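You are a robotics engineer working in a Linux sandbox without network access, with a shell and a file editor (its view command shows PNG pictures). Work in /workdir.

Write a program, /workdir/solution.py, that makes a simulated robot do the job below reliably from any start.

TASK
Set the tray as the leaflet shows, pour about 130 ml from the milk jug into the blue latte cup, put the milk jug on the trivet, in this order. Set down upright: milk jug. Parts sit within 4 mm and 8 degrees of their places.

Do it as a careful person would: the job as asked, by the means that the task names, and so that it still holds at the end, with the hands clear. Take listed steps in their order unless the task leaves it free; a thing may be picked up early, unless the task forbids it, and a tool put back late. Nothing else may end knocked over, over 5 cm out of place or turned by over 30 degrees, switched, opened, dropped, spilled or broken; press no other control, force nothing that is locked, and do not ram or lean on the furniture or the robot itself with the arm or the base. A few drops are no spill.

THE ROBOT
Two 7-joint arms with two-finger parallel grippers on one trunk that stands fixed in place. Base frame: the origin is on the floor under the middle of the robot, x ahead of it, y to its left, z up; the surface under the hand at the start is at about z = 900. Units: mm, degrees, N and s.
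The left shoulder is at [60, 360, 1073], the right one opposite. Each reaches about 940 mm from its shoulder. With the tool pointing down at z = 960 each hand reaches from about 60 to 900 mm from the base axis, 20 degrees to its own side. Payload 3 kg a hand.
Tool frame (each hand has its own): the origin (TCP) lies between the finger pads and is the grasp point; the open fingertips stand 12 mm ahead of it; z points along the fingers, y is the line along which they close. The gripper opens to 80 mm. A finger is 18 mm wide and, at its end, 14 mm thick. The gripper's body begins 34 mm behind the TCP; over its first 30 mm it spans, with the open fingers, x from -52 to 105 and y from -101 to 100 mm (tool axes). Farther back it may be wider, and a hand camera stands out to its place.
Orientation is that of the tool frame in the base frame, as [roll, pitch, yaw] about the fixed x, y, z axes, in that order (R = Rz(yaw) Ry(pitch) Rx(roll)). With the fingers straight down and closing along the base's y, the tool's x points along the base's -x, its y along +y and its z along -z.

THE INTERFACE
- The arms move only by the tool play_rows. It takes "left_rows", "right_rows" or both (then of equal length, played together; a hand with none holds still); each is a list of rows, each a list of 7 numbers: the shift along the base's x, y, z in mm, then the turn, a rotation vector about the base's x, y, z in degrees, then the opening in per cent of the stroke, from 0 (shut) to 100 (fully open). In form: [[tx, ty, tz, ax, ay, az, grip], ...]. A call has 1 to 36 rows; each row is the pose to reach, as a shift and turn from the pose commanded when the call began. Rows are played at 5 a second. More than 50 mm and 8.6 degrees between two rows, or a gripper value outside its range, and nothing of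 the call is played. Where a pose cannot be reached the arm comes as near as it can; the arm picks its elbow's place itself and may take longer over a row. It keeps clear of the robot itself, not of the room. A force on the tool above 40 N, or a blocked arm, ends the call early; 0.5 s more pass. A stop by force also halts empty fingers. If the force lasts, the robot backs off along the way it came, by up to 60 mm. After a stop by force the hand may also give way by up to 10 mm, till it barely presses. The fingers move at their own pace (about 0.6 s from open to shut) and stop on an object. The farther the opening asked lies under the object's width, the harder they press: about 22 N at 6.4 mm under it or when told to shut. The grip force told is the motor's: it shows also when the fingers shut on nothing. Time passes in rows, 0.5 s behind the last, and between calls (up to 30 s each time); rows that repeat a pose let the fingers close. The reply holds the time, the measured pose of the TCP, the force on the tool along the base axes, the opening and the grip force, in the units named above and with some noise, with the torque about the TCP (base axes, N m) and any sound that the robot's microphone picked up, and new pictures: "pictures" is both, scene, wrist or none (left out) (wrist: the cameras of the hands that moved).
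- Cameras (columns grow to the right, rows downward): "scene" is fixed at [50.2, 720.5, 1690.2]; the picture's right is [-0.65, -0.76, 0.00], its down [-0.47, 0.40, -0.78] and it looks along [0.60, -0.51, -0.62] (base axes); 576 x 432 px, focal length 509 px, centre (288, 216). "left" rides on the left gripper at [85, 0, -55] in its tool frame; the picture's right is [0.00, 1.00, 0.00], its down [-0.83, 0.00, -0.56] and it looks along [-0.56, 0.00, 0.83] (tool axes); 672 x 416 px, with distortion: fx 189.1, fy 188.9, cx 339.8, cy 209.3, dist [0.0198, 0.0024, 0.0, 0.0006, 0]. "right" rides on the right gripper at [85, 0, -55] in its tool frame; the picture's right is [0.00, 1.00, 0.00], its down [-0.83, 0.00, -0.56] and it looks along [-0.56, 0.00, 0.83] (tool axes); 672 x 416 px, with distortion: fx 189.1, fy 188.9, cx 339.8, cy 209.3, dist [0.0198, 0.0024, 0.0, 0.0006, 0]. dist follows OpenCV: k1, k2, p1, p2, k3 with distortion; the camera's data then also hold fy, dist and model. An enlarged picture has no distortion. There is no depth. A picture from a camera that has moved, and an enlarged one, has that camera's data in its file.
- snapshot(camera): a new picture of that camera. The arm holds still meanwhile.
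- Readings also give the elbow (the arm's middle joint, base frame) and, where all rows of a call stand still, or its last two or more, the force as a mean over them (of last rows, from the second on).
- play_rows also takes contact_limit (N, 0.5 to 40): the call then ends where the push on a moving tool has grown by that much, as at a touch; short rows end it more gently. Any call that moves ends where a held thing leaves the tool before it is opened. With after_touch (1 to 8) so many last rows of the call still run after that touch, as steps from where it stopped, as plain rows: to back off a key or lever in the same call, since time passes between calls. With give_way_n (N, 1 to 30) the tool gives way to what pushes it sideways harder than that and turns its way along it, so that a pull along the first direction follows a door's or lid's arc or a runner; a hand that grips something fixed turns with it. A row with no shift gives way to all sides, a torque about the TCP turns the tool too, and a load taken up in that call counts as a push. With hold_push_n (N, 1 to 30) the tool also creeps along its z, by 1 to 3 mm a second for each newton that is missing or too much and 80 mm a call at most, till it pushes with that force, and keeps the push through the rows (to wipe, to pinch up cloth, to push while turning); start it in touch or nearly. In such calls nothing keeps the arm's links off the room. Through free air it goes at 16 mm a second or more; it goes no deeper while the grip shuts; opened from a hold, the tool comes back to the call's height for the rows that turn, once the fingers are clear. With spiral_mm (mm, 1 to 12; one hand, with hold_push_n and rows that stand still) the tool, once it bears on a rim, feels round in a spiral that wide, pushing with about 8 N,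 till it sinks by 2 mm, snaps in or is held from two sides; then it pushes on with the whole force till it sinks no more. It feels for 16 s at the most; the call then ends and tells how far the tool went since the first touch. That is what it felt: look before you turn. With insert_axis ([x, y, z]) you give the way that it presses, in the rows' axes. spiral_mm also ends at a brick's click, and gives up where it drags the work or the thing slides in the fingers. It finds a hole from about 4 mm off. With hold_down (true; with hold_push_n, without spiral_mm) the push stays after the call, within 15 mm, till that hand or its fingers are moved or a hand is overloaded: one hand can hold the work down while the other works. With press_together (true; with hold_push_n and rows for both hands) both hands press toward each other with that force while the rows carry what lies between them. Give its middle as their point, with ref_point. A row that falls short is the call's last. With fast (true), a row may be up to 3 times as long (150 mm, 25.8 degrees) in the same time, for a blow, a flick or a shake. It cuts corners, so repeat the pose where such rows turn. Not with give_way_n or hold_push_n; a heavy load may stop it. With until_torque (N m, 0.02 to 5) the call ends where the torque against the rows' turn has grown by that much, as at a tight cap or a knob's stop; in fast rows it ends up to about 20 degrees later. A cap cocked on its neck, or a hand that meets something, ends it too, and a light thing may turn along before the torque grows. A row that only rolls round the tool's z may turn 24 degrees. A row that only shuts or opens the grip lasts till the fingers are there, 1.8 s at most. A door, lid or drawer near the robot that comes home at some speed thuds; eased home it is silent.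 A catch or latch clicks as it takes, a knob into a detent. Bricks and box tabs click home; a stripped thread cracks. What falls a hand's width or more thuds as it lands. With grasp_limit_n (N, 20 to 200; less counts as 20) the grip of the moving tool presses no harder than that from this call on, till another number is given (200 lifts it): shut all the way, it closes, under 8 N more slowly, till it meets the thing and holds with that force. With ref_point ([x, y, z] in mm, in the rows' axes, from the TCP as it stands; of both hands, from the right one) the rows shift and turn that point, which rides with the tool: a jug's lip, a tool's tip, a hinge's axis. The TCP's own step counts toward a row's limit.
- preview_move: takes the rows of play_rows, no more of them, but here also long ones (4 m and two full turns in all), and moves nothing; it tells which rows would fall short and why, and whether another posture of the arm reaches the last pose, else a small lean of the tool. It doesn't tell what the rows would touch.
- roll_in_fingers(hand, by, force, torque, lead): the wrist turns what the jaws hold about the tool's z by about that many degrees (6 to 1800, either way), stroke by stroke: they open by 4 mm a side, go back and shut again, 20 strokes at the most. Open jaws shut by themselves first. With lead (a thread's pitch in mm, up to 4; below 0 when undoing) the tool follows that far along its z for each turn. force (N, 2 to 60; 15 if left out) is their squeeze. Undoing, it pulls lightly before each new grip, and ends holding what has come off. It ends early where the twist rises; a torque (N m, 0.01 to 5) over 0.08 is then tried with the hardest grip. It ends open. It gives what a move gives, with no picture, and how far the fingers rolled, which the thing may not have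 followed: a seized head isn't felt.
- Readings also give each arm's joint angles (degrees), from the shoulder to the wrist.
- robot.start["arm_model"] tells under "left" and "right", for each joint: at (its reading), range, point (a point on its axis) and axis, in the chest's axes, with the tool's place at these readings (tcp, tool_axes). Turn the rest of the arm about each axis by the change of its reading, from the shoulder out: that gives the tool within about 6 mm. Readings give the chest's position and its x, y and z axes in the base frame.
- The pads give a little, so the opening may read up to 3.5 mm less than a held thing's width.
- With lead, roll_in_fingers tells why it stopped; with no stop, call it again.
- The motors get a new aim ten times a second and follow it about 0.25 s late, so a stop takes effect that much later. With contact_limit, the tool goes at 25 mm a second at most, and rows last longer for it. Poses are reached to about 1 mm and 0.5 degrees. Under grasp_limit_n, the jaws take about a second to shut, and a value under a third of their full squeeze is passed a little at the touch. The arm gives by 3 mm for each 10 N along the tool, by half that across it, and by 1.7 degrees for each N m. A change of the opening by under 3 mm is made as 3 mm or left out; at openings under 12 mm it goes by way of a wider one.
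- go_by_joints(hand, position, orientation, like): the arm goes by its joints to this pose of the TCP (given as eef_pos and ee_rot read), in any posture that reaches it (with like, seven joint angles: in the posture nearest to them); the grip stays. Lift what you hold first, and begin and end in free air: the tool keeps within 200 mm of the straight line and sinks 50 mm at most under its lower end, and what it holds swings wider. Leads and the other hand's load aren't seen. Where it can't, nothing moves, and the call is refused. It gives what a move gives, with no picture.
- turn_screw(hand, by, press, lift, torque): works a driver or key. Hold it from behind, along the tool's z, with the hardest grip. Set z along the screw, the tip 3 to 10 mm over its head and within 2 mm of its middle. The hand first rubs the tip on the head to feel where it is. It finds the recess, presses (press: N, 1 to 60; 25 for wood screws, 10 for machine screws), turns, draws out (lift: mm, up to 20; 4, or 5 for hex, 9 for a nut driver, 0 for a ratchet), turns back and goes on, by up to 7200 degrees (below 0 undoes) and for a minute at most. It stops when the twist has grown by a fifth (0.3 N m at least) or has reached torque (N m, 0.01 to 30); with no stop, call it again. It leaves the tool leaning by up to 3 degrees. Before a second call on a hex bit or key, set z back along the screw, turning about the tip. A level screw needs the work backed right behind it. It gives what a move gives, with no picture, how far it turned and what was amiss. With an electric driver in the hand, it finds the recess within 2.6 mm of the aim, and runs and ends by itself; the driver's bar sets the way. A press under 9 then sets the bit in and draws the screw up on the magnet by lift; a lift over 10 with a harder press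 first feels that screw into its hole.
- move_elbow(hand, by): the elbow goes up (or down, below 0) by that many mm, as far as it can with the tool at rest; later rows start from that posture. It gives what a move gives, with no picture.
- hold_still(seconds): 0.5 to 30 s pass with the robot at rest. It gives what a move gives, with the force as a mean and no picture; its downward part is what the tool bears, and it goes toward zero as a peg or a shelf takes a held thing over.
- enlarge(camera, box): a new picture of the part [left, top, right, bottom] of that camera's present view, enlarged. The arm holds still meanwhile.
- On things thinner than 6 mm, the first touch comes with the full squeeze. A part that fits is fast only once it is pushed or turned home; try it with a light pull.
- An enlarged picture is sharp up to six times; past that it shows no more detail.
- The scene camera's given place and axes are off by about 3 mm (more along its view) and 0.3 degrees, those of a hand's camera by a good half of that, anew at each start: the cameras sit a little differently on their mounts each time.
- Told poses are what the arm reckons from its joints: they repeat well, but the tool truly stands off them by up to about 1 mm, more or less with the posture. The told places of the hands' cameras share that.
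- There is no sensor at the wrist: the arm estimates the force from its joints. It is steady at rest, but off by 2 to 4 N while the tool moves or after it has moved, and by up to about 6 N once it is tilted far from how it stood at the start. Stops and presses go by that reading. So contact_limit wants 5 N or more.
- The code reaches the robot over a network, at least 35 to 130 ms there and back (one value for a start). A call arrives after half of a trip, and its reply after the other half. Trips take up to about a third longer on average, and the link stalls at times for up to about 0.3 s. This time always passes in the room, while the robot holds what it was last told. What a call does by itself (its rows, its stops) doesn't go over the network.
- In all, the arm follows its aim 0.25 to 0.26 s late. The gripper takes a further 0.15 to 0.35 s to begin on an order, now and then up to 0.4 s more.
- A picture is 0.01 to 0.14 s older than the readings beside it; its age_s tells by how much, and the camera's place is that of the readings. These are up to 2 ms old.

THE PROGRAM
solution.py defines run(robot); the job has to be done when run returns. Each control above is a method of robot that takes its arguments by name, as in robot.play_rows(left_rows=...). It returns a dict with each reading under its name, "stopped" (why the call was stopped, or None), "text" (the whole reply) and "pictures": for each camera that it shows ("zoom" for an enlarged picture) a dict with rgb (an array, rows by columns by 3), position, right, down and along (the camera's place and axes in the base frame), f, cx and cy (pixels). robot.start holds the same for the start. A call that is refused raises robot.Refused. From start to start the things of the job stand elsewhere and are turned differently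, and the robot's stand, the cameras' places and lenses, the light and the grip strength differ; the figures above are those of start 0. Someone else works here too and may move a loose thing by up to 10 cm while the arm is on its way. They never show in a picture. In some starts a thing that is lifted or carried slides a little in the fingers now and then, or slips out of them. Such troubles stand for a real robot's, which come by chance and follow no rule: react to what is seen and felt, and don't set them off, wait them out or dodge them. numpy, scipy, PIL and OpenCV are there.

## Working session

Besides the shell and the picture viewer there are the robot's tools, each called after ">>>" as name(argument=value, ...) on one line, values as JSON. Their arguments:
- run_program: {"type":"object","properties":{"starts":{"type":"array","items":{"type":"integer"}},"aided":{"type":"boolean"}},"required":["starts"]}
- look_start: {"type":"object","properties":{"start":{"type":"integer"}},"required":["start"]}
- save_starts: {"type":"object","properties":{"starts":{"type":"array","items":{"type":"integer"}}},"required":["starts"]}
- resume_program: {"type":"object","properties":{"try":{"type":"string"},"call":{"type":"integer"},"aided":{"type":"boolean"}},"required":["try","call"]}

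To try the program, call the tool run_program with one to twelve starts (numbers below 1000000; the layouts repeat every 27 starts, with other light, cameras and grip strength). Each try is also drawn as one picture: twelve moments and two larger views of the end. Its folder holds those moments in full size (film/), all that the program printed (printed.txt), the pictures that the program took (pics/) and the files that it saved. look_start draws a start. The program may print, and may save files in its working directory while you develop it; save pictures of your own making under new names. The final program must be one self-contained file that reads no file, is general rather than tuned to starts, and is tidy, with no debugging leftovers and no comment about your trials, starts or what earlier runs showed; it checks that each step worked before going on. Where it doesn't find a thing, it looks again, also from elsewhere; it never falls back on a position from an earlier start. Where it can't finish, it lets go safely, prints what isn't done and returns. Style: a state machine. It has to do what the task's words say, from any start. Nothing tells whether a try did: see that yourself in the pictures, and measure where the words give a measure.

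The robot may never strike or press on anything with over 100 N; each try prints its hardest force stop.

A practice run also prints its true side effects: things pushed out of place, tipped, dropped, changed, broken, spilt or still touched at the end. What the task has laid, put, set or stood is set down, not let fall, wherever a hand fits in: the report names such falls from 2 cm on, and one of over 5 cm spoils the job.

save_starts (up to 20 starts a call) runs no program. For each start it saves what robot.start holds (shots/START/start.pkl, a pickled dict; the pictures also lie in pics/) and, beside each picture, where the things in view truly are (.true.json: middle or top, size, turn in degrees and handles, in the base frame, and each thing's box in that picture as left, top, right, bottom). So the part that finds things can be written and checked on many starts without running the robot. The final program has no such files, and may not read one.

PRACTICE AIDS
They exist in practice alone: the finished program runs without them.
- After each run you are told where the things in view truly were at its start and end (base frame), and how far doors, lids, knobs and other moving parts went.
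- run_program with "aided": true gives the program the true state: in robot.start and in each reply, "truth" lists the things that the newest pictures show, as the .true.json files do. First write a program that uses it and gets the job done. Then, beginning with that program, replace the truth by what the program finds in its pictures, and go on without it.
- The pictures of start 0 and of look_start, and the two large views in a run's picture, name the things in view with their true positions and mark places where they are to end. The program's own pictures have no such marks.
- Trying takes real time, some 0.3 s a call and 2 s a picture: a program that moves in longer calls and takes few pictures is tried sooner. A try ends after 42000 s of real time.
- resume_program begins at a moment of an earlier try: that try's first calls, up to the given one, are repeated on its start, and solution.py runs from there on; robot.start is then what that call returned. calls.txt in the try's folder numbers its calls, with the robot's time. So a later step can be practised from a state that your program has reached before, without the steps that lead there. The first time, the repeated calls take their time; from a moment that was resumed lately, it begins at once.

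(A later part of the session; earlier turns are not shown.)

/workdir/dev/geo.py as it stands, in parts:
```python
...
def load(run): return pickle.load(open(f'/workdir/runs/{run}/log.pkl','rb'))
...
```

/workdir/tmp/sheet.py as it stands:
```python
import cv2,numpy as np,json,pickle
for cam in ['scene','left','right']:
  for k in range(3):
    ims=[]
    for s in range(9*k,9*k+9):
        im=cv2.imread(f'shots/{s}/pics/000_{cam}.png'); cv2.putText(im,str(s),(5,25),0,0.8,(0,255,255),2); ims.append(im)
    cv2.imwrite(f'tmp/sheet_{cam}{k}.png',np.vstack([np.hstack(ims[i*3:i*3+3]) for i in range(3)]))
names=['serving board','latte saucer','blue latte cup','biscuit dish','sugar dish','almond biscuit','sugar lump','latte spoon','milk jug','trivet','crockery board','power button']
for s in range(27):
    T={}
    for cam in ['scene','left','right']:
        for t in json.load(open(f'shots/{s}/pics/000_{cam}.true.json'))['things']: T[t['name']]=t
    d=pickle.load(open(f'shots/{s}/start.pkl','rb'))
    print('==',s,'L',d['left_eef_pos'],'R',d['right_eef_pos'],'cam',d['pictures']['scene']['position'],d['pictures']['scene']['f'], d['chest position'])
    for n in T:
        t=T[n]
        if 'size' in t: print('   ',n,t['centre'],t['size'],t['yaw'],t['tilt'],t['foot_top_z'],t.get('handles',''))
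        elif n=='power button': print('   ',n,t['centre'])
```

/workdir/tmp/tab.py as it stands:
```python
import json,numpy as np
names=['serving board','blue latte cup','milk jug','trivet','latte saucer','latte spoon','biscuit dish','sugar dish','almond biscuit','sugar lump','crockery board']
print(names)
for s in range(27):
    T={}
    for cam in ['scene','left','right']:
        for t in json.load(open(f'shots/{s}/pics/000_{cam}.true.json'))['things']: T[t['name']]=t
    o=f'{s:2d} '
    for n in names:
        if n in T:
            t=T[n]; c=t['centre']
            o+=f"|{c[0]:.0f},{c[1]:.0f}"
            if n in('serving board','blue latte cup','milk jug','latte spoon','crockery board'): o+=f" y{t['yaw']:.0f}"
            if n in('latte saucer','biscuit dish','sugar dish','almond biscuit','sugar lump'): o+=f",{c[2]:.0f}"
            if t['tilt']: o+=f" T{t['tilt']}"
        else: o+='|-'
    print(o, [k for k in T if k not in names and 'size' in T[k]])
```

```bash
cd /workdir; ls; ls dev runs; cat dev/lib0.py; cat dev/kin.py; cat dev/geo.py; cat dev/mk.sh
```

```text
dev
pics
runs
shots
solution.py
start0
tmp
dev:
e1.py
e2.py
e3.py
e4.py
e5.py
e6.py
geo.py
kin.py
lib0.py
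mk.sh
sheet.py

runs:
002_start1
004_start0
005_start0
006_start0
007_start0
008_start0
009_start0
010_start0
import numpy as np, cv2, pickle, json
from scipy.spatial.transform import Rotation as Rot
A=lambda *a: np.array(a if len(a)>1 else a[0],float)
def rx(d): return Rot.from_euler('x',d,degrees=True).as_matrix()
def ry(d): return Rot.from_euler('y',d,degrees=True).as_matrix()
def rz(d): return Rot.from_euler('z',d,degrees=True).as_matrix()
def rv(v): return Rot.from_rotvec(v,degrees=True).as_matrix()
def unit(v): return A(v)/np.linalg.norm(v)
DOWN=np.diag([-1.,1,-1])
def tool(yaw=0,tilt=0,roll=0):
    "heading yaw; tilt>0 leans the fingertips toward the heading; roll about tool z"
    return rz(yaw)@ry(-tilt)@DOWN@rz(roll)
class Bot:
    def __init__(s,robot):
        s.r=robot; s.last=robot.start; s.grip={h:robot.start[h+'_opening']/0.8 for h in('left','right')}; s.log=[]; s.moves=[]; s.T={}
        s.up(robot.start)
    def up(s,r):
        if 'left_eef_pos' in r or 'right_eef_pos' in r: s.last={**s.last,**r}
        tr=r.get('truth')
        if tr:
            for t in (tr['things'] if isinstance(tr,dict) else tr): s.T[t['name']]=t
        return r
    def pose(s,h): return A(s.last[h+'_eef_pos']),Rot.from_euler('xyz',s.last[h+'_ee_rot'],degrees=True).as_matrix()
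    def rows(s,h,p,R,v=40,w=7,g=None,smooth=True):
        p0,R0=s.pose(h); d=A(p)-p0; a=Rot.from_matrix(R@R0.T).as_rotvec(degrees=True) if R is not None else np.zeros(3)
        k=1.2 if smooth else 1
        n=max(1,int(np.ceil(k*max(np.linalg.norm(d)/v,np.linalg.norm(a)/w))))
        u=np.arange(1,n+1)/n
        if smooth: u=0.6*u+0.4*(3*u*u-2*u**3)
        return [[*(d*t),*(a*t),s.grip[h]] for t in u]
    def move(s,h,p,R=None,v=40,w=7,g=None,show=False,**kw):
        if g is not None: s.grip[h]=g/0.8
        for _ in range(6):
            rows=s.rows(h,p,R,v,w,smooth='contact_limit' not in kw)
            q0=s.last[h+'_joint angles']; t0=s.last['time_s']
            r=s.up(s.r.play_rows(**{h+'_rows':[[float(x) for x in q] for q in rows[:36]]},**kw))
            s.moves.append((h,q0,rows[:36],s.last[h+'_joint angles'],s.last['time_s']-t0))
            if len(rows)<=36 or r['stopped']: break
        q,Q=s.pose(h); e=np.linalg.norm(q-A(p)); ea=0 if R is None else np.degrees(Rot.from_matrix(R@Q.T).magnitude())
        if show or r['stopped'] or e>2 or ea>1: print('move',h,np.round(p,1),'err %.1f %.1f'%(e,ea),r['stopped'],s.st(h))
        if (e>12 or ea>6) and not r['stopped']: raise RuntimeError('fell short')
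        return r
    def st(s,h): return f"t={s.last['time_s']} p={s.last[h+'_eef_pos']} r={s.last[h+'_ee_rot']} F={s.last[h+'_contact_force']} M={s.last[h+'_moment']} o={s.last[h+'_opening']} g={s.last[h+'_grip_force']} q={s.last[h+'_joint angles']}"
    def jaw(s,h,mm,n=2,**kw):
        s.grip[h]=mm/0.8
        r=s.up(s.r.play_rows(**{h+'_rows':[[0,0,0,0,0,0,s.grip[h]]]*n},**kw)); return r
    def joints(s,h,p,R,like=None):
        kw={} if like is None else {'like':[float(x) for x in like]}
        return s.up(s.r.go_by_joints(hand=h,position=[float(x) for x in p],orientation=[float(x) for x in Rot.from_matrix(R).as_euler('xyz',degrees=True)],**kw))
    def campose(s,h):
        if h=='scene':
            c=s.r.start['pictures']['scene']; return c['position'],np.array([c['right'],c['down'],c['along']]),c
        p,R=s.pose(h); C=np.array([[0,1,0],[-0.827,0,-0.562],[-0.562,0,0.827]])
        return p+R@A(85,0,-55),C@R.T,s.r.start['pictures'][h]
    def snap(s,h,tag=''):
        r=s.up(s.r.snapshot(camera=h)); return s.keep(r['pictures'][h],h,tag,r)
    def keep(s,pic,h,tag,r):
        s.log.append(dict(pic=pic,hand=h,tag=tag,truth=r.get('truth'),state={k:v for k,v in s.last.items() if k not in('pictures','truth','text','arm_model')})); return pic
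    def zoom(s,h,P,half,tag=''):
        c,M,k=s.campose(h); q=M@(A(P)-c); x,y=q[0]/q[2],q[1]/q[2]; r2=x*x+y*y
        d=k.get('dist',[0,0]); g=1+d[0]*r2+d[1]*r2*r2
        H,W=k['rgb'].shape[:2]
        u,v=k['cx']+k['f']*x*g,k['cy']+k['f']*y*g; hh=min(H/2,max(H/12,k['f']*half/q[2]*np.sqrt(1+r2))); hw=hh*W/H
        u=np.clip(u,hw,W-hw); v=np.clip(v,hh,H-hh)
        r=s.up(s.r.enlarge(camera=h,box=[int(u-hw),int(v-hh),int(u+hw),int(v+hh)]))
        return s.keep(r['pictures']['zoom'],h,tag,r)
    def view(s,h,P,R,back=60,up=0):
        "put the tool so that P is under/before the camera"
        pass
    def save(s): pickle.dump(s.log,open('log.pkl','wb')); pickle.dump(s.moves,open('moves.pkl','wb'))
def run(robot):
    b=Bot(robot)
    try: main(b)
    finally: b.save()
import numpy as np, pickle
from scipy.spatial.transform import Rotation as Rot
class Kin:
    def __init__(s,start,h):
        m=start['arm_model'][h]; c=np.array(start['chest position']); X=np.array(start['chest axes']).T
        s.q0=np.array(m['at']); s.lim=np.array(m['range']); s.P=np.array(m['point'])@X.T+c; s.W=np.array(m['axis'])@X.T
        s.W/=np.linalg.norm(s.W,axis=1)[:,None]
        s.tcp=X@m['tcp']+c; s.R=X@np.array(m['tool_axes']).T
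        s.K=np.array([[[0,-w[2],w[1]],[w[2],0,-w[0]],[-w[1],w[0],0]] for w in s.W]); s.K2=s.K@s.K
    def fk(s,q):
        a=np.radians(q-s.q0); E=np.eye(3)+np.sin(a)[:,None,None]*s.K+(1-np.cos(a))[:,None,None]*s.K2
        R=np.eye(3); t=np.zeros(3); P=np.empty((7,3)); W=np.empty((7,3))
        for i in range(7):
            P[i]=R@s.P[i]+t; W[i]=R@s.W[i]; R=R@E[i]; t=P[i]-R@s.P[i]
        return R@s.tcp+t,R@s.R,P,W
    def ik(s,p,R,q,n=60,rest=None,margin=4):
        q=np.array(q,float)
        for it in range(n):
            x,X,P,W=s.fk(q); e=np.r_[(p-x)/300,Rot.from_matrix(R@X.T).as_rotvec()]
            if np.linalg.norm(e)<1e-3: break
            J=np.vstack([np.cross(W,x-P).T/300,W.T])
            free=np.ones(7)
            for _ in range(2):
                Jf=J*free; dq=np.degrees(Jf.T@np.linalg.solve(Jf@Jf.T+(1e-3+0.02*(e@e))*np.eye(6),e))
                hit=((q<=s.lim[:,0]+margin+1e-6)&(dq<0))|((q>=s.lim[:,1]-margin-1e-6)&(dq>0))
                if not hit.any(): break
                free[hit]=0
            dq*=min(1,20/max(1e-9,abs(dq).max())); q=np.clip(q+dq,s.lim[:,0]+margin,s.lim[:,1]-margin)
        return q,np.linalg.norm(e)*300
import numpy as np, cv2, pickle, json
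from scipy.spatial.transform import Rotation as Rot
from scipy.optimize import least_squares
import sys; sys.path.insert(0,'/workdir/dev')
from lib0 import A,rx,ry,rz,rv,unit,tool,DOWN
def proj(k,P):
    M=np.array([k['right'],k['down'],k['along']]); q=(np.asarray(P,float)-k['position'])@M.T
    x,y=q[...,0]/q[...,2],q[...,1]/q[...,2]
    if 'dist' in k:
        d=k['dist']; r2=x*x+y*y; g=1+d[0]*r2+d[1]*r2*r2+d[4]*r2**3
        x,y=x*g+2*d[2]*x*y+d[3]*(r2+2*x*x), y*g+d[2]*(r2+2*y*y)+2*d[3]*x*y
    return np.stack([k['cx']+k['f']*x-.5,k['cy']+k.get('fy',k['f'])*y-.5],-1)
def ray(k,u,v):
    x,y=(u+.5-k['cx'])/k['f'],(v+.5-k['cy'])/k.get('fy',k['f'])
    if 'dist' in k:
        x0,y0=x,y; d=k['dist']
        for _ in range(8):
            r2=x*x+y*y; g=1+d[0]*r2+d[1]*r2*r2; x,y=x0/g,y0/g
    return unit(x*k['right']+y*k['down']+k['along'])
def onplane(k,u,v,p0,n=(0,0,1)):
    r=ray(k,u,v); return k['position']+r*((A(p0)-k['position'])@A(n))/(r@A(n))
def rect(k,o,ex,ey,xr,yr,s=4,grid=10,gain=1.0):
    xs=np.arange(xr[0],xr[1],1/s); ys=np.arange(yr[1],yr[0],-1/s)
    P=A(o)+xs[None,:,None]*A(ex)+ys[:,None,None]*A(ey); uv=proj(k,P).astype(np.float32)
    im=cv2.remap(np.ascontiguousarray(k['rgb'][:,:,::-1]),uv[...,0],uv[...,1],cv2.INTER_CUBIC)
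    im=np.clip(im*gain,0,255).astype(np.uint8)
    if grid:
        ov=im.copy()
        for x in range(int(np.ceil(xr[0]/grid))*grid,int(xr[1]),grid):
            X=int((x-xr[0])*s); cv2.line(ov,(X,0),(X,len(ys)),(255,255,0) if x else (0,0,255),1)
            if (x//grid)%2==0: cv2.putText(im,str(x),(X+1,10),0,0.35,(0,255,255),1)
        for y in range(int(np.ceil(yr[0]/grid))*grid,int(yr[1]),grid):
            Y=int((yr[1]-y)*s); cv2.line(ov,(0,Y),(len(xs),Y),(255,255,0) if y else (0,0,255),1)
            if (y//grid)%2==0: cv2.putText(im,str(y),(0,Y-1),0,0.35,(0,255,255),1)
        im=cv2.addWeighted(im,0.78,ov,0.22,0)
    return im
def load(run): return pickle.load(open(f'/workdir/runs/{run}/log.pkl','rb'))
def pad(ims,axis=1):
    n=max(i.shape[1-axis] for i in ims)
    return np.concatenate([np.pad(i,((0,n-i.shape[0]),(0,0),(0,0)) if axis==1 else ((0,0),(0,n-i.shape[1]),(0,0))) for i in ims],axis)
def tri(obs):
    M=np.zeros((3,3)); b=np.zeros(3)
    for k,u,v in obs:
        r=ray(k,u,v); Q=np.eye(3)-np.outer(r,r); M+=Q; b+=Q@k['position']
    p=np.linalg.solve(M,b); return p,[round(float(np.linalg.norm(proj(k,p)-A(u,v))),1) for k,u,v in obs]
def tp(e,h='right'): s=e['state']; return A(s[h+'_eef_pos']),Rot.from_euler('xyz',s[h+'_ee_rot'],degrees=True).as_matrix()
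#!/bin/bash
cat /workdir/dev/lib0.py /workdir/dev/$1 > /workdir/solution.py
```

```bash
cd /workdir; cat dev/e5.py; cat dev/e4.py; cat dev/sheet.py; python3 tmp/tab.py | head -60
```

```text
def tr(b,n):
    t=b.T[n]; return f"{n} {t['centre']} yaw {t['yaw']} tilt {t['tilt']} z {t['foot_top_z']}"+str({k:v for k,v in t.items() if k not in('size','name','box','centre','yaw','tilt','foot_top_z','handles')})
def exact(b,h,p,R,**k):
    b.move(h,p,R,**k)
    for i in range(2):
        e=np.linalg.norm(b.pose(h)[0]-p)
        if e<0.35: break
        b.move(h,p,R)
    print('  exact',i,np.round(b.pose(h)[0]-p,1))
def main(b):
    T=dict(b.T); C=lambda n:A(T[n]['centre']); Z=A(0,0,1)
    def TP(x,y,z=0):
        t=b.T['serving board']; p=A(t['centre'])+rz(t['yaw'])@A(x,y,0); p[2]=916+z; return p
    b.move('left',(480,330,1200),tool(-30))
    # saucer
    h='right'; s=C('latte saucer'); s[2]=910; hd=60
    def arc(c,hd,th,t):
        d=rz(hd)@A(1,0,0); R=tool(hd,t,90); n=np.cross(R[:,2],np.cross(d,Z)); n=n*np.sign(n[2])
        piv=c+30*d; E=piv+(rz(hd)@ry(th))@A(-100,0,19.5); de=np.radians(max(0,73-t-th))
        w=13*np.sin(de)+3*np.cos(de)
        return E+n*w/2-R[:,2]*(13-13*np.cos(de)),R
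    g,R=arc(s,hd,0,26)
    b.move(h,g+A(0,-40,150),R,g=20); exact(b,h,g-R[:,2]*25,R); b.move(h,g,R,contact_limit=8,show=True)
    b.jaw(h,0,4); print(b.st(h))
    for th,t in[(7,33),(14,40),(22,46)]: b.move(h,*arc(s,hd,th,t),v=6,w=3)
    g,R=b.pose(h); b.move(h,g+40*Z,R); b.snap(h,'saucer held'); print(tr(b,'latte saucer'),b.st(h))
    s=TP(-78,0,-4); hd=25
    g,R=arc(s,hd,22,48); b.move(h,g+A(0,0,40),R); exact(b,h,g+10*Z,R); b.snap(h,'saucer hover'); print(tr(b,'latte saucer'))
    b.move('left',(520,330,1060),tool(-60,10))
    for th,t in[(17,46),(11,40),(5,32)]: b.move(h,*arc(s,hd,th,t),v=4,w=2); b.zoom('left',s,90,f'th{th}'); print(tr(b,'latte saucer'),b.st(h))
    for w in(14,19,24): b.jaw(h,w)
    b.zoom('left',s,90,f'open'); print(tr(b,'latte saucer'))
    g,R=b.pose(h); b.move(h,g-R[:,2]*40,R,v=15); b.zoom('left',s,90,f'back'); print(tr(b,'latte saucer'),tr(b,'serving board'),'want',s)
    b.move('left',(480,330,1200),tool(-30))
    b.move(h,g+A(-60,-80,120),R); b.move(h,(560,-150,1080),tool(0))
    def pp(n,g,R,w,d,Rd,w2):
        b.move(h,g+A(0,0,70),R,g=w); exact(b,h,g+20*Z,R); b.move(h,g,R,contact_limit=8); b.jaw(h,0,4); print(n,b.st(h))
        b.move(h,g+70*Z,R); b.snap(h,n+' held'); print(tr(b,n),np.round(b.pose(h)[0]))
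        b.move(h,d+70*Z,Rd); exact(b,h,d+18*Z,Rd); b.zoom(h,d,55,n+' hover'); b.move(h,d,Rd,contact_limit=6,show=True); b.snap(h,n+' down');print(tr(b,n))
        b.jaw(h,w2,3); b.move(h,d+70*Z,Rd); b.zoom(h,d,55,n+' placed'); print(tr(b,n),'want',np.round(d,1))
    c=C('biscuit dish'); pp('biscuit dish',A(c[0],c[1],935),tool(0),74,TP(48,34,25-4),tool(0),70)
    c=C('almond biscuit'); pp('almond biscuit',A(c[0],c[1]+1,924),tool(0,0,-90)@ry(0),50,TP(48,34,22-4+14),tool(0),42)
    c=C('sugar dish'); pp('sugar dish',A(c[0],c[1],932),tool(0,0,60),64,TP(122,34,22-4),tool(0,0,60),58)
    c=C('sugar lump'); pp('sugar lump',A(c[0],c[1],933),tool(39),34,TP(122,34,19-4+14),tool(-3),24)
    c=C('latte spoon'); pp('latte spoon',A(c[0],c[1]-3,935),tool(90),28,TP(83,-52,14),tool(87),18)
    b.move(h,(560,-200,1100),tool(20))
    # cup
    h='left'; y=T['blue latte cup']['yaw']; c=C('blue latte cup')-17.5*(rz(y)@A(1,0,0)); c[2]=900
    a=y-33; R=tool(a-90,22,0); g=c+rz(a)@A(48.2,0,62)
    b.move(h,g+A(-120,0,90),R,g=26); b.move(h,g+A(-60,0,35),R); b.move(h,g+A(0,0,26),R,v=15);b.move(h,g,R,contact_limit=8)
    b.jaw(h,0,4); print(b.st(h)); b.snap(h,'cup'); print(tr(b,'blue latte cup'))
    b.move(h,g+A(-15,0,30),R,v=8); b.move(h,g+A(-50,0,55),R,v=12); b.snap(h,'cup up'); print(b.st(h)); print(tr(b,'blue latte cup'))
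    d=TP(-78,0,2); Q=rz(87-y); g2=d+Q@(g-c)
    exact(b,h,g2+A(0,0,30),Q@R,v=20); b.snap(h,'cup hover'); print(tr(b,'blue latte cup'))
    b.move(h,g2+A(0,0,-4),Q@R,v=4,contact_limit=6); print(b.st(h),g2); b.jaw(h,24); b.move(h,g2+A(0,0,40),Q@R,v=15); b.move(h,g2+A(-40,0,150),Q@R);b.zoom(h,d+40*Z,70,'cup'); print(tr(b,'blue latte cup'),tr(b,'latte saucer'))
    b.move('left',(500,300,1200),tool(-30))
    # jug
    y=T['milk jug']['yaw']; j=C('milk jug')-9*(rz(y)@A(1,0,0)); j[2]=900
    R=tool(y+180,35,180); g=j+rz(y)@A(73,0,85)-R[:,2]*4
    b.jaw('right',45)
    b.joints('right',g-R[:,2]*60+A(0,0,150),R,like=[0,35,25,95,60,45,90]); print(b.st('right'))
    b.move('right',g-R[:,2]*40,R,show=True); b.move('right',g,R,contact_limit=8)
    b.jaw('right',0,4); print(b.st('right'))
    for a in range(10,61,10): b.move('right',j+rz(-a)@(g-j),rz(-a)@R,v=10,w=4)
    R=rz(-60)@R; b.jaw('right',45); p=b.pose('right')[0]; b.move('right',p-R[:,2]*40,R); b.move('right',p-R[:,2]*40+A(0,-60,80),R); b.snap('right','turned'); print(tr(b,'milk jug'))
    t=b.T['milk jug']; y=t['yaw']; j=A(t['centre'])-9*(rz(y)@A(1,0,0)); j[2]=900
    R=tool(y+270,88,180); g=j+rz(y)@A(73,0,88)-R[:,2]*9
    b.jaw('right',16)
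    b.joints('right',g-R[:,2]*60+A(0,0,100),R,like=[-20,45,45,95,110,60,25]); print(b.st('right'))
    exact(b,'right',g-R[:,2]*35,R); b.move('right',g,R,contact_limit=6)
    b.jaw('right',0,4); print(b.st('right')); b.snap('right','jug'); print(tr(b,'milk jug'))
    b.move('right',g+A(0,0,55),R,v=6); b.snap('right','jug up'); print(b.st('right')); print(tr(b,'milk jug'))
def tr(b,n):
    t=b.T[n]; return f"{n} {t['centre']} yaw {t['yaw']} tilt {t['tilt']}"+str({k:v for k,v in t.items() if k not in('size','name','box','centre','yaw','tilt','foot_top_z','handles')})
def main(b):
    T=dict(b.T); C=lambda n:A(T[n]['centre'])
    b.move('right',(500,-330,1200),tool(20,0))
    y=T['blue latte cup']['yaw']; c=C('blue latte cup')-17.5*(rz(y)@A(1,0,0)); c[2]=900
    R=tool(y-180,0,0); g=c+rz(y)@A(71,0,60)
    b.move('left',g+A(-100,-30,150),R,g=45); b.move('left',g+A(-70,-20,35),R); b.move('left',g+A(0,0,30),R,v=15);b.move('left',g,R,contact_limit=8)
    b.jaw('left',0,4); print(b.st('left')); b.snap('left','cup'); print(tr(b,'blue latte cup'))
    b.jaw('left',0,4,grasp_limit_n=60); print(b.st('left')); 
    b.move('left',g+A(0,0,30),R,v=10); b.snap('left','cup up'); print(b.st('left')); print(tr(b,'blue latte cup'))
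    b.r.hold_still(seconds=4); b.zoom('scene',g,120,'cup');  print(tr(b,'blue latte cup'))
    b.move('left',g+A(0,0,0),R,v=5); b.jaw('left',45); b.move('left',g+A(0,0,30),R); b.move('left',g+A(-120,-30,60),R); b.move('left',(480,300,1200),tool(-30))
    # jug
    y=T['milk jug']['yaw']; j=C('milk jug')-9*(rz(y)@A(1,0,0)); j[2]=900
    R=tool(y+180,50,180); g=j+rz(y)@A(73,0,75)-R[:,2]*4
    b.jaw('right',45)
    b.joints('right',g-R[:,2]*60+A(0,0,150),R,like=[0,35,25,95,110,25,45]); print(b.st('right'))
    b.move('right',g-R[:,2]*40,R,show=True); b.move('right',g,R,contact_limit=8)
    b.jaw('right',0,4); print(b.st('right'))
    for a in range(10,61,10): b.move('right',j+rz(-a)@(g-j),rz(-a)@R,v=10,w=4)
    b.snap('right','turned');print(b.st('right')); print(tr(b,'milk jug'))
    R=rz(-60)@R; b.jaw('right',45); p=b.pose('right')[0]; b.move('right',p-R[:,2]*40,R); b.move('right',p-R[:,2]*40+A(0,-60,80),R); b.snap('right','turned'); print(tr(b,'milk jug'))
    t=b.T['milk jug']; y=t['yaw']; j=A(t['centre'])-9*(rz(y)@A(1,0,0)); j[2]=900
    R=tool(y+270,88,180); g=j+rz(y)@A(73,0,87)-R[:,2]*10
    b.jaw('right',16)
    b.joints('right',g-R[:,2]*60+A(0,0,100),R,like=[-20,45,45,95,110,60,25]); print(b.st('right'))
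    b.move('left',(470,120,1100),tool(-20,30))
    b.move('right',g-R[:,2]*35,R,show=True); b.snap('right','pre'); b.move('right',g,R,contact_limit=6); b.zoom('left',g,100,'in')
    b.jaw('right',0,4); print(b.st('right')); b.snap('right','jug'); print(tr(b,'milk jug'))
    b.move('right',g+A(0,0,35),R,v=5); b.snap('right','jug up'); print(b.st('right')); print(tr(b,'milk jug'))
    b.r.hold_still(seconds=5); b.zoom('left',g,100,'jug'); print(tr(b,'milk jug'));print(b.st('right'))
import sys,pickle,cv2,numpy as np
# sheet.py RUN cols idx...   -> tmp/a.png
L=pickle.load(open(sys.argv[1]+'/log.pkl','rb')); cols=int(sys.argv[2])
idx=[int(a) for a in sys.argv[3:]] or range(len(L))
ims=[]
for i in idx:
    im=cv2.resize(np.ascontiguousarray(L[i]['pic']['rgb'][:,:,::-1]),(672,416)); cv2.putText(im,f"{i} {L[i]['tag']}",(5,20),0,0.6,(0,255,255),2); ims.append(im)
while len(ims)%cols: ims.append(ims[0]*0)
cv2.imwrite('tmp/a.png',np.vstack([np.hstack(ims[i:i+cols]) for i in range(0,len(ims),cols)]))
['serving board', 'blue latte cup', 'milk jug', 'trivet', 'latte saucer', 'latte spoon', 'biscuit dish', 'sugar dish', 'almond biscuit', 'sugar lump', 'crockery board']
 0 |594,74 y-93|776,134 y110|765,-13 y-118|898,-185|707,-218,920|553,-261 y-90|632,-361,921|577,-161,919|615,-464,916 T38|725,-440,918|635,-302 y-90 []
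 1 |551,275 y-90|726,334 y110|710,179 y-104|808,24|624,-42,920|502,-64 y-95|672,-238,921|459,-162,919|567,-254,920|531,-165,918|- []
 2 |445,214 y-92|626,284 y110|615,136 y-118|719,-27|534,-75,920|412,-100 y-93|599,-217,921|476,-200,919|462,-306,917 T47|347,-308,908 T90|- []
 3 |485,225 y-92|666,290 y104|666,127 y-113|747,-74|560,-66,920|440,-97 y-90|596,-301,918 T27|652,-205,915 T30|466,-304,915 T27|461,-206,918|- []
 4 |545,176 y-89|725,233 y106|715,86 y-118|856,-96|648,-140,920|493,-185 y-85|656,-269,921|569,-327,919|680,-346,920|514,-99,918|- []
 5 |600,262 y-90|776,334 y110|765,186 y-118|908,8|696,-21,920|556,-58 y-90|740,-196,921|584,-263,915 T31|645,-186,920|522,8,918|639,-98 y-90 []
 6 |605,110 y-90|776,184 y110|765,36 y-118|893,-134|712,-182,920|558,-206 y-87|521,-103,921|525,-414,915 T28|624,-300,920|753,-368,918|- []
 7 |593,64 y-89|776,134 y110|765,-14 y-118|847,-198|668,-223,920|548,-255 y-90|512,-449,921|540,-151,919|500,-334,915 T30|622,-409,918|630,-295 y-90 []
 8 |605,210 y-90|776,284 y110|765,136 y-118|882,-23|706,-70,920|546,-118 y-86|706,-237,921|623,-209,919|630,-283,920|752,-312,912 T27|631,-152 y-86 []
 9 |539,60 y-87|726,134 y110|715,-14 y-118|836,-227|630,-227,920|508,-250 y-94|685,-439,921|588,-343,919|594,-421,920|673,-367,918|- []
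10 |594,177 y-89|776,234 y110|765,86 y-118|855,-115|649,-128,920|528,-158 y-91|738,-270,918 T24|537,-361,916 T36|639,-251,920|545,-249,918|610,-199 y-91 []
11 |505,110 y-90|676,184 y110|665,36 y-118|794,-143|593,-165,920|473,-198 y-89|646,-293,921|427,-400,915 T27|589,-406,915 T25|514,-269,918|- []
12 |588,218 y-92|776,312 y108|765,136 y-118|846,-63|668,-73,920|548,-105 y-90|722,-225,921|546,-231,919|727,-296,920|511,-9,918|630,-145 y-90 []
13 |545,198 y-88|726,284 y110|715,136 y-118|845,-76|713,-155,917 T15|498,-105 y-90|689,-309,918 T25|576,-231,919|584,-294,920|544,-103,918|- []
14 |594,280 y-88|776,334 y110|765,186 y-118|888,3|673,-11,920|553,-43 y-90|735,-132,921|628,-245,916 T38|754,-234,920|575,-175,918|635,-83 y-90 []
15 |555,60 y-90|726,134 y110|715,-13 y-118|856,-192|612,-214,920|491,-239 y-93|681,-457,917 T22|526,-356,919|474,-430,920|655,-324,918|570,-284 y-93 []
16 |655,260 y-90|825,343 y108|814,181 y-113|911,-15|710,-9,920|589,-36 y-92|795,-156,918 T25|578,-184,919|659,-182,920|725,-112,918|- []
17 |601,210 y-90|776,284 y110|765,136 y-118|888,-24|687,-75,920|568,-110 y-88|761,-269,921|659,-220,919|519,-78,915 T30|511,-158,908 T90|651,-148 y-88 ['service leaflet']
18 |539,232 y-88|726,284 y110|714,125 y-112|857,-71|633,-65,920|495,-109 y-91|647,-210,921|458,-225,919|655,-288,920|607,-323,908 T90|- []
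19 |495,112 y-87|676,184 y110|665,36 y-118|759,-155|568,-173,920|448,-205 y-90|502,-398,921|450,-318,919|616,-362,920|603,-413,912 T29|- []
20 |600,172 y-91|776,234 y110|765,86 y-118|897,-123|681,-119,920|563,-156 y-88|609,-334,921|754,-236,919|695,-357,915 T29|563,-263,918|646,-193 y-88 []
21 |536,216 y-90|724,286 y103|715,137 y-118|833,-70|606,-72,920|490,-116 y-84|684,-224,921|510,-318,916 T44|629,-306,916 T38|491,-31,918|576,-148 y-84 []
22 |505,160 y-90|676,234 y110|665,86 y-118|765,-124|592,-92,920|443,-154 y-90|429,-259,921|572,-251,919|516,-315,920|539,-198,918|- []
23 |605,210 y-90|776,284 y110|765,136 y-118|889,-49|681,-101,920|550,-159 y-79|720,-227,921|655,-242,919|716,-300,920|755,-272,918|638,-183 y-79 []
24 |497,107 y-90|672,183 y104|665,36 y-118|752,-122|608,-166,920|448,-205 y-90|493,-397,921|518,-301,919|645,-377,920|427,-312,918|- []
25 |555,210 y-90|726,284 y110|715,136 y-118|851,-70|635,-87,920|499,-109 y-92|704,-228,919 T31|515,-214,919|660,-304,920|507,-322,908 T90|- []
26 |591,231 y-91|776,284 y110|768,128 y-114|881,-46|675,-81,920|555,-112 y-90|618,-284,921|510,-265,916 T40|712,-305,920|496,-62,908 T90|637,-153 y-90 []
```

View /workdir/start0/pics/000_scene.png

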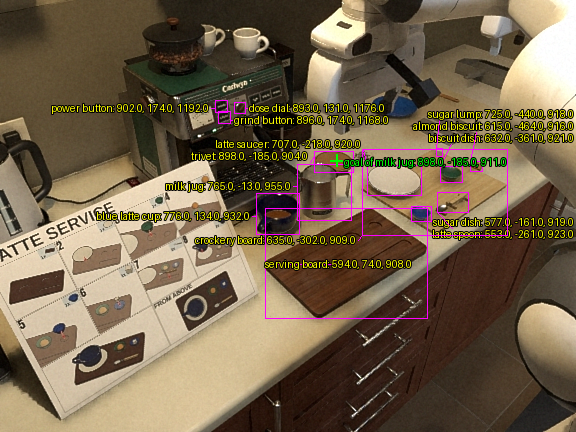

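```bash
cd /workdir; python3 -c "
import pickle
for r in ['005','006','007','008','009']:
    L=pickle.load(open(f'runs/{r}_start0/log.pkl','rb')); print(r,[(i,e['hand'][0],e['tag']) for i,e in enumerate(L)])
"; python3 dev/sheet.py runs/005_start0 3 0 1 2 3 4 5 6 7 8
```

```text
005 [(0, 'r', 'latte saucer top'), (1, 'r', 'latte saucer side'), (2, 'r', 'biscuit dish top'), (3, 'r', 'biscuit dish side'), (4, 'r', 'sugar dish top'), (5, 'r', 'sugar dish side'), (6, 'r', 'almond biscuit top'), (7, 'r', 'almond biscuit side'), (8, 'r', 'sugar lump top'), (9, 'r', 'sugar lump side'), (10, 'r', 'latte spoon top'), (11, 'r', 'latte spoon side'), (12, 'r', 'wide'), (13, 'r', 'trivet'), (14, 'r', 'wide'), (15, 'l', 'tray top'), (16, 'l', 'wide'), (17, 'l', 'tray l'), (18, 'l', 'tray r'), (19, 'l', 'jug'), (20, 'l', 'cup'), (21, 'l', 'tray side'), (22, 'l', 'wide'), (23, 'l', 'jug'), (24, 'l', 'cup'), (25, 'l', 'wide')]
006 [(0, 'l', 'grip side'), (1, 'l', 'grip front'), (2, 'l', 'grip front'), (3, 'l', 'grip shut'), (4, 'l', 'saucer'), (5, 'l', 'before'), (6, 'r', ''), (7, 'l', 'shut'), (8, 'l', 'h15'), (9, 'l', 'h30'), (10, 'l', 'h45'), (11, 'l', 'h80'), (12, 'r', ''), (13, 'l', 'h45'), (14, 'l', 'h30'), (15, 'l', 'h15'), (16, 'l', 'h0'), (17, 'l', 'end')]
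007 [(0, 'l', 'machine front'), (1, 'l', 'machine'), (2, 'r', 'machine side'), (3, 'l', 'cup'), (4, 'l', 'cup up'), (5, 's', 'cup'), (6, 'l', 'cup'), (7, 'l', 'cup'), (8, 'r', 'pre'), (9, 'r', 'jug'), (10, 'r', 'jug up'), (11, 's', 'jug')]
008 [(0, 'l', 'cup'), (1, 'l', 'cup up'), (2, 's', 'cup'), (3, 'r', 'turned'), (4, 'r', 'turned'), (5, 'r', 'pre'), (6, 'l', 'in'), (7, 'r', 'jug'), (8, 'r', 'jug up'), (9, 'l', 'jug')]
009 [(0, 'r', 'saucer held'), (1, 'r', 'saucer hover'), (2, 'l', 'th17'), (3, 'l', 'th11'), (4, 'l', 'th5'), (5, 'l', 'open'), (6, 'l', 'back'), (7, 'r', 'biscuit dish held'), (8, 'r', 'biscuit dish hover'), (9, 'r', 'biscuit dish down'), (10, 'r', 'biscuit dish placed'), (11, 'r', 'almond biscuit held'), (12, 'r', 'almond biscuit hover'), (13, 'r', 'almond biscuit down'), (14, 'r', 'almond biscuit placed'), (15, 'r', 'sugar dish held'), (16, 'r', 'sugar dish hover'), (17, 'r', 'sugar dish down'), (18, 'r', 'sugar dish placed'), (19, 'r', 'sugar lump held'), (20, 'r', 'sugar lump hover'), (21, 'r', 'sugar lump down'), (22, 'r', 'sugar lump placed'), (23, 'r', 'latte spoon held'), (24, 'r', 'latte spoon hover'), (25, 'r', 'latte spoon down'), (26, 'r', 'latte spoon placed'), (27, 'l', 'cup'), (28, 'l', 'cup up'), (29, 'l', 'cup hover'), (30, 'l', 'cup'), (31, 'r', 'turned')]
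```

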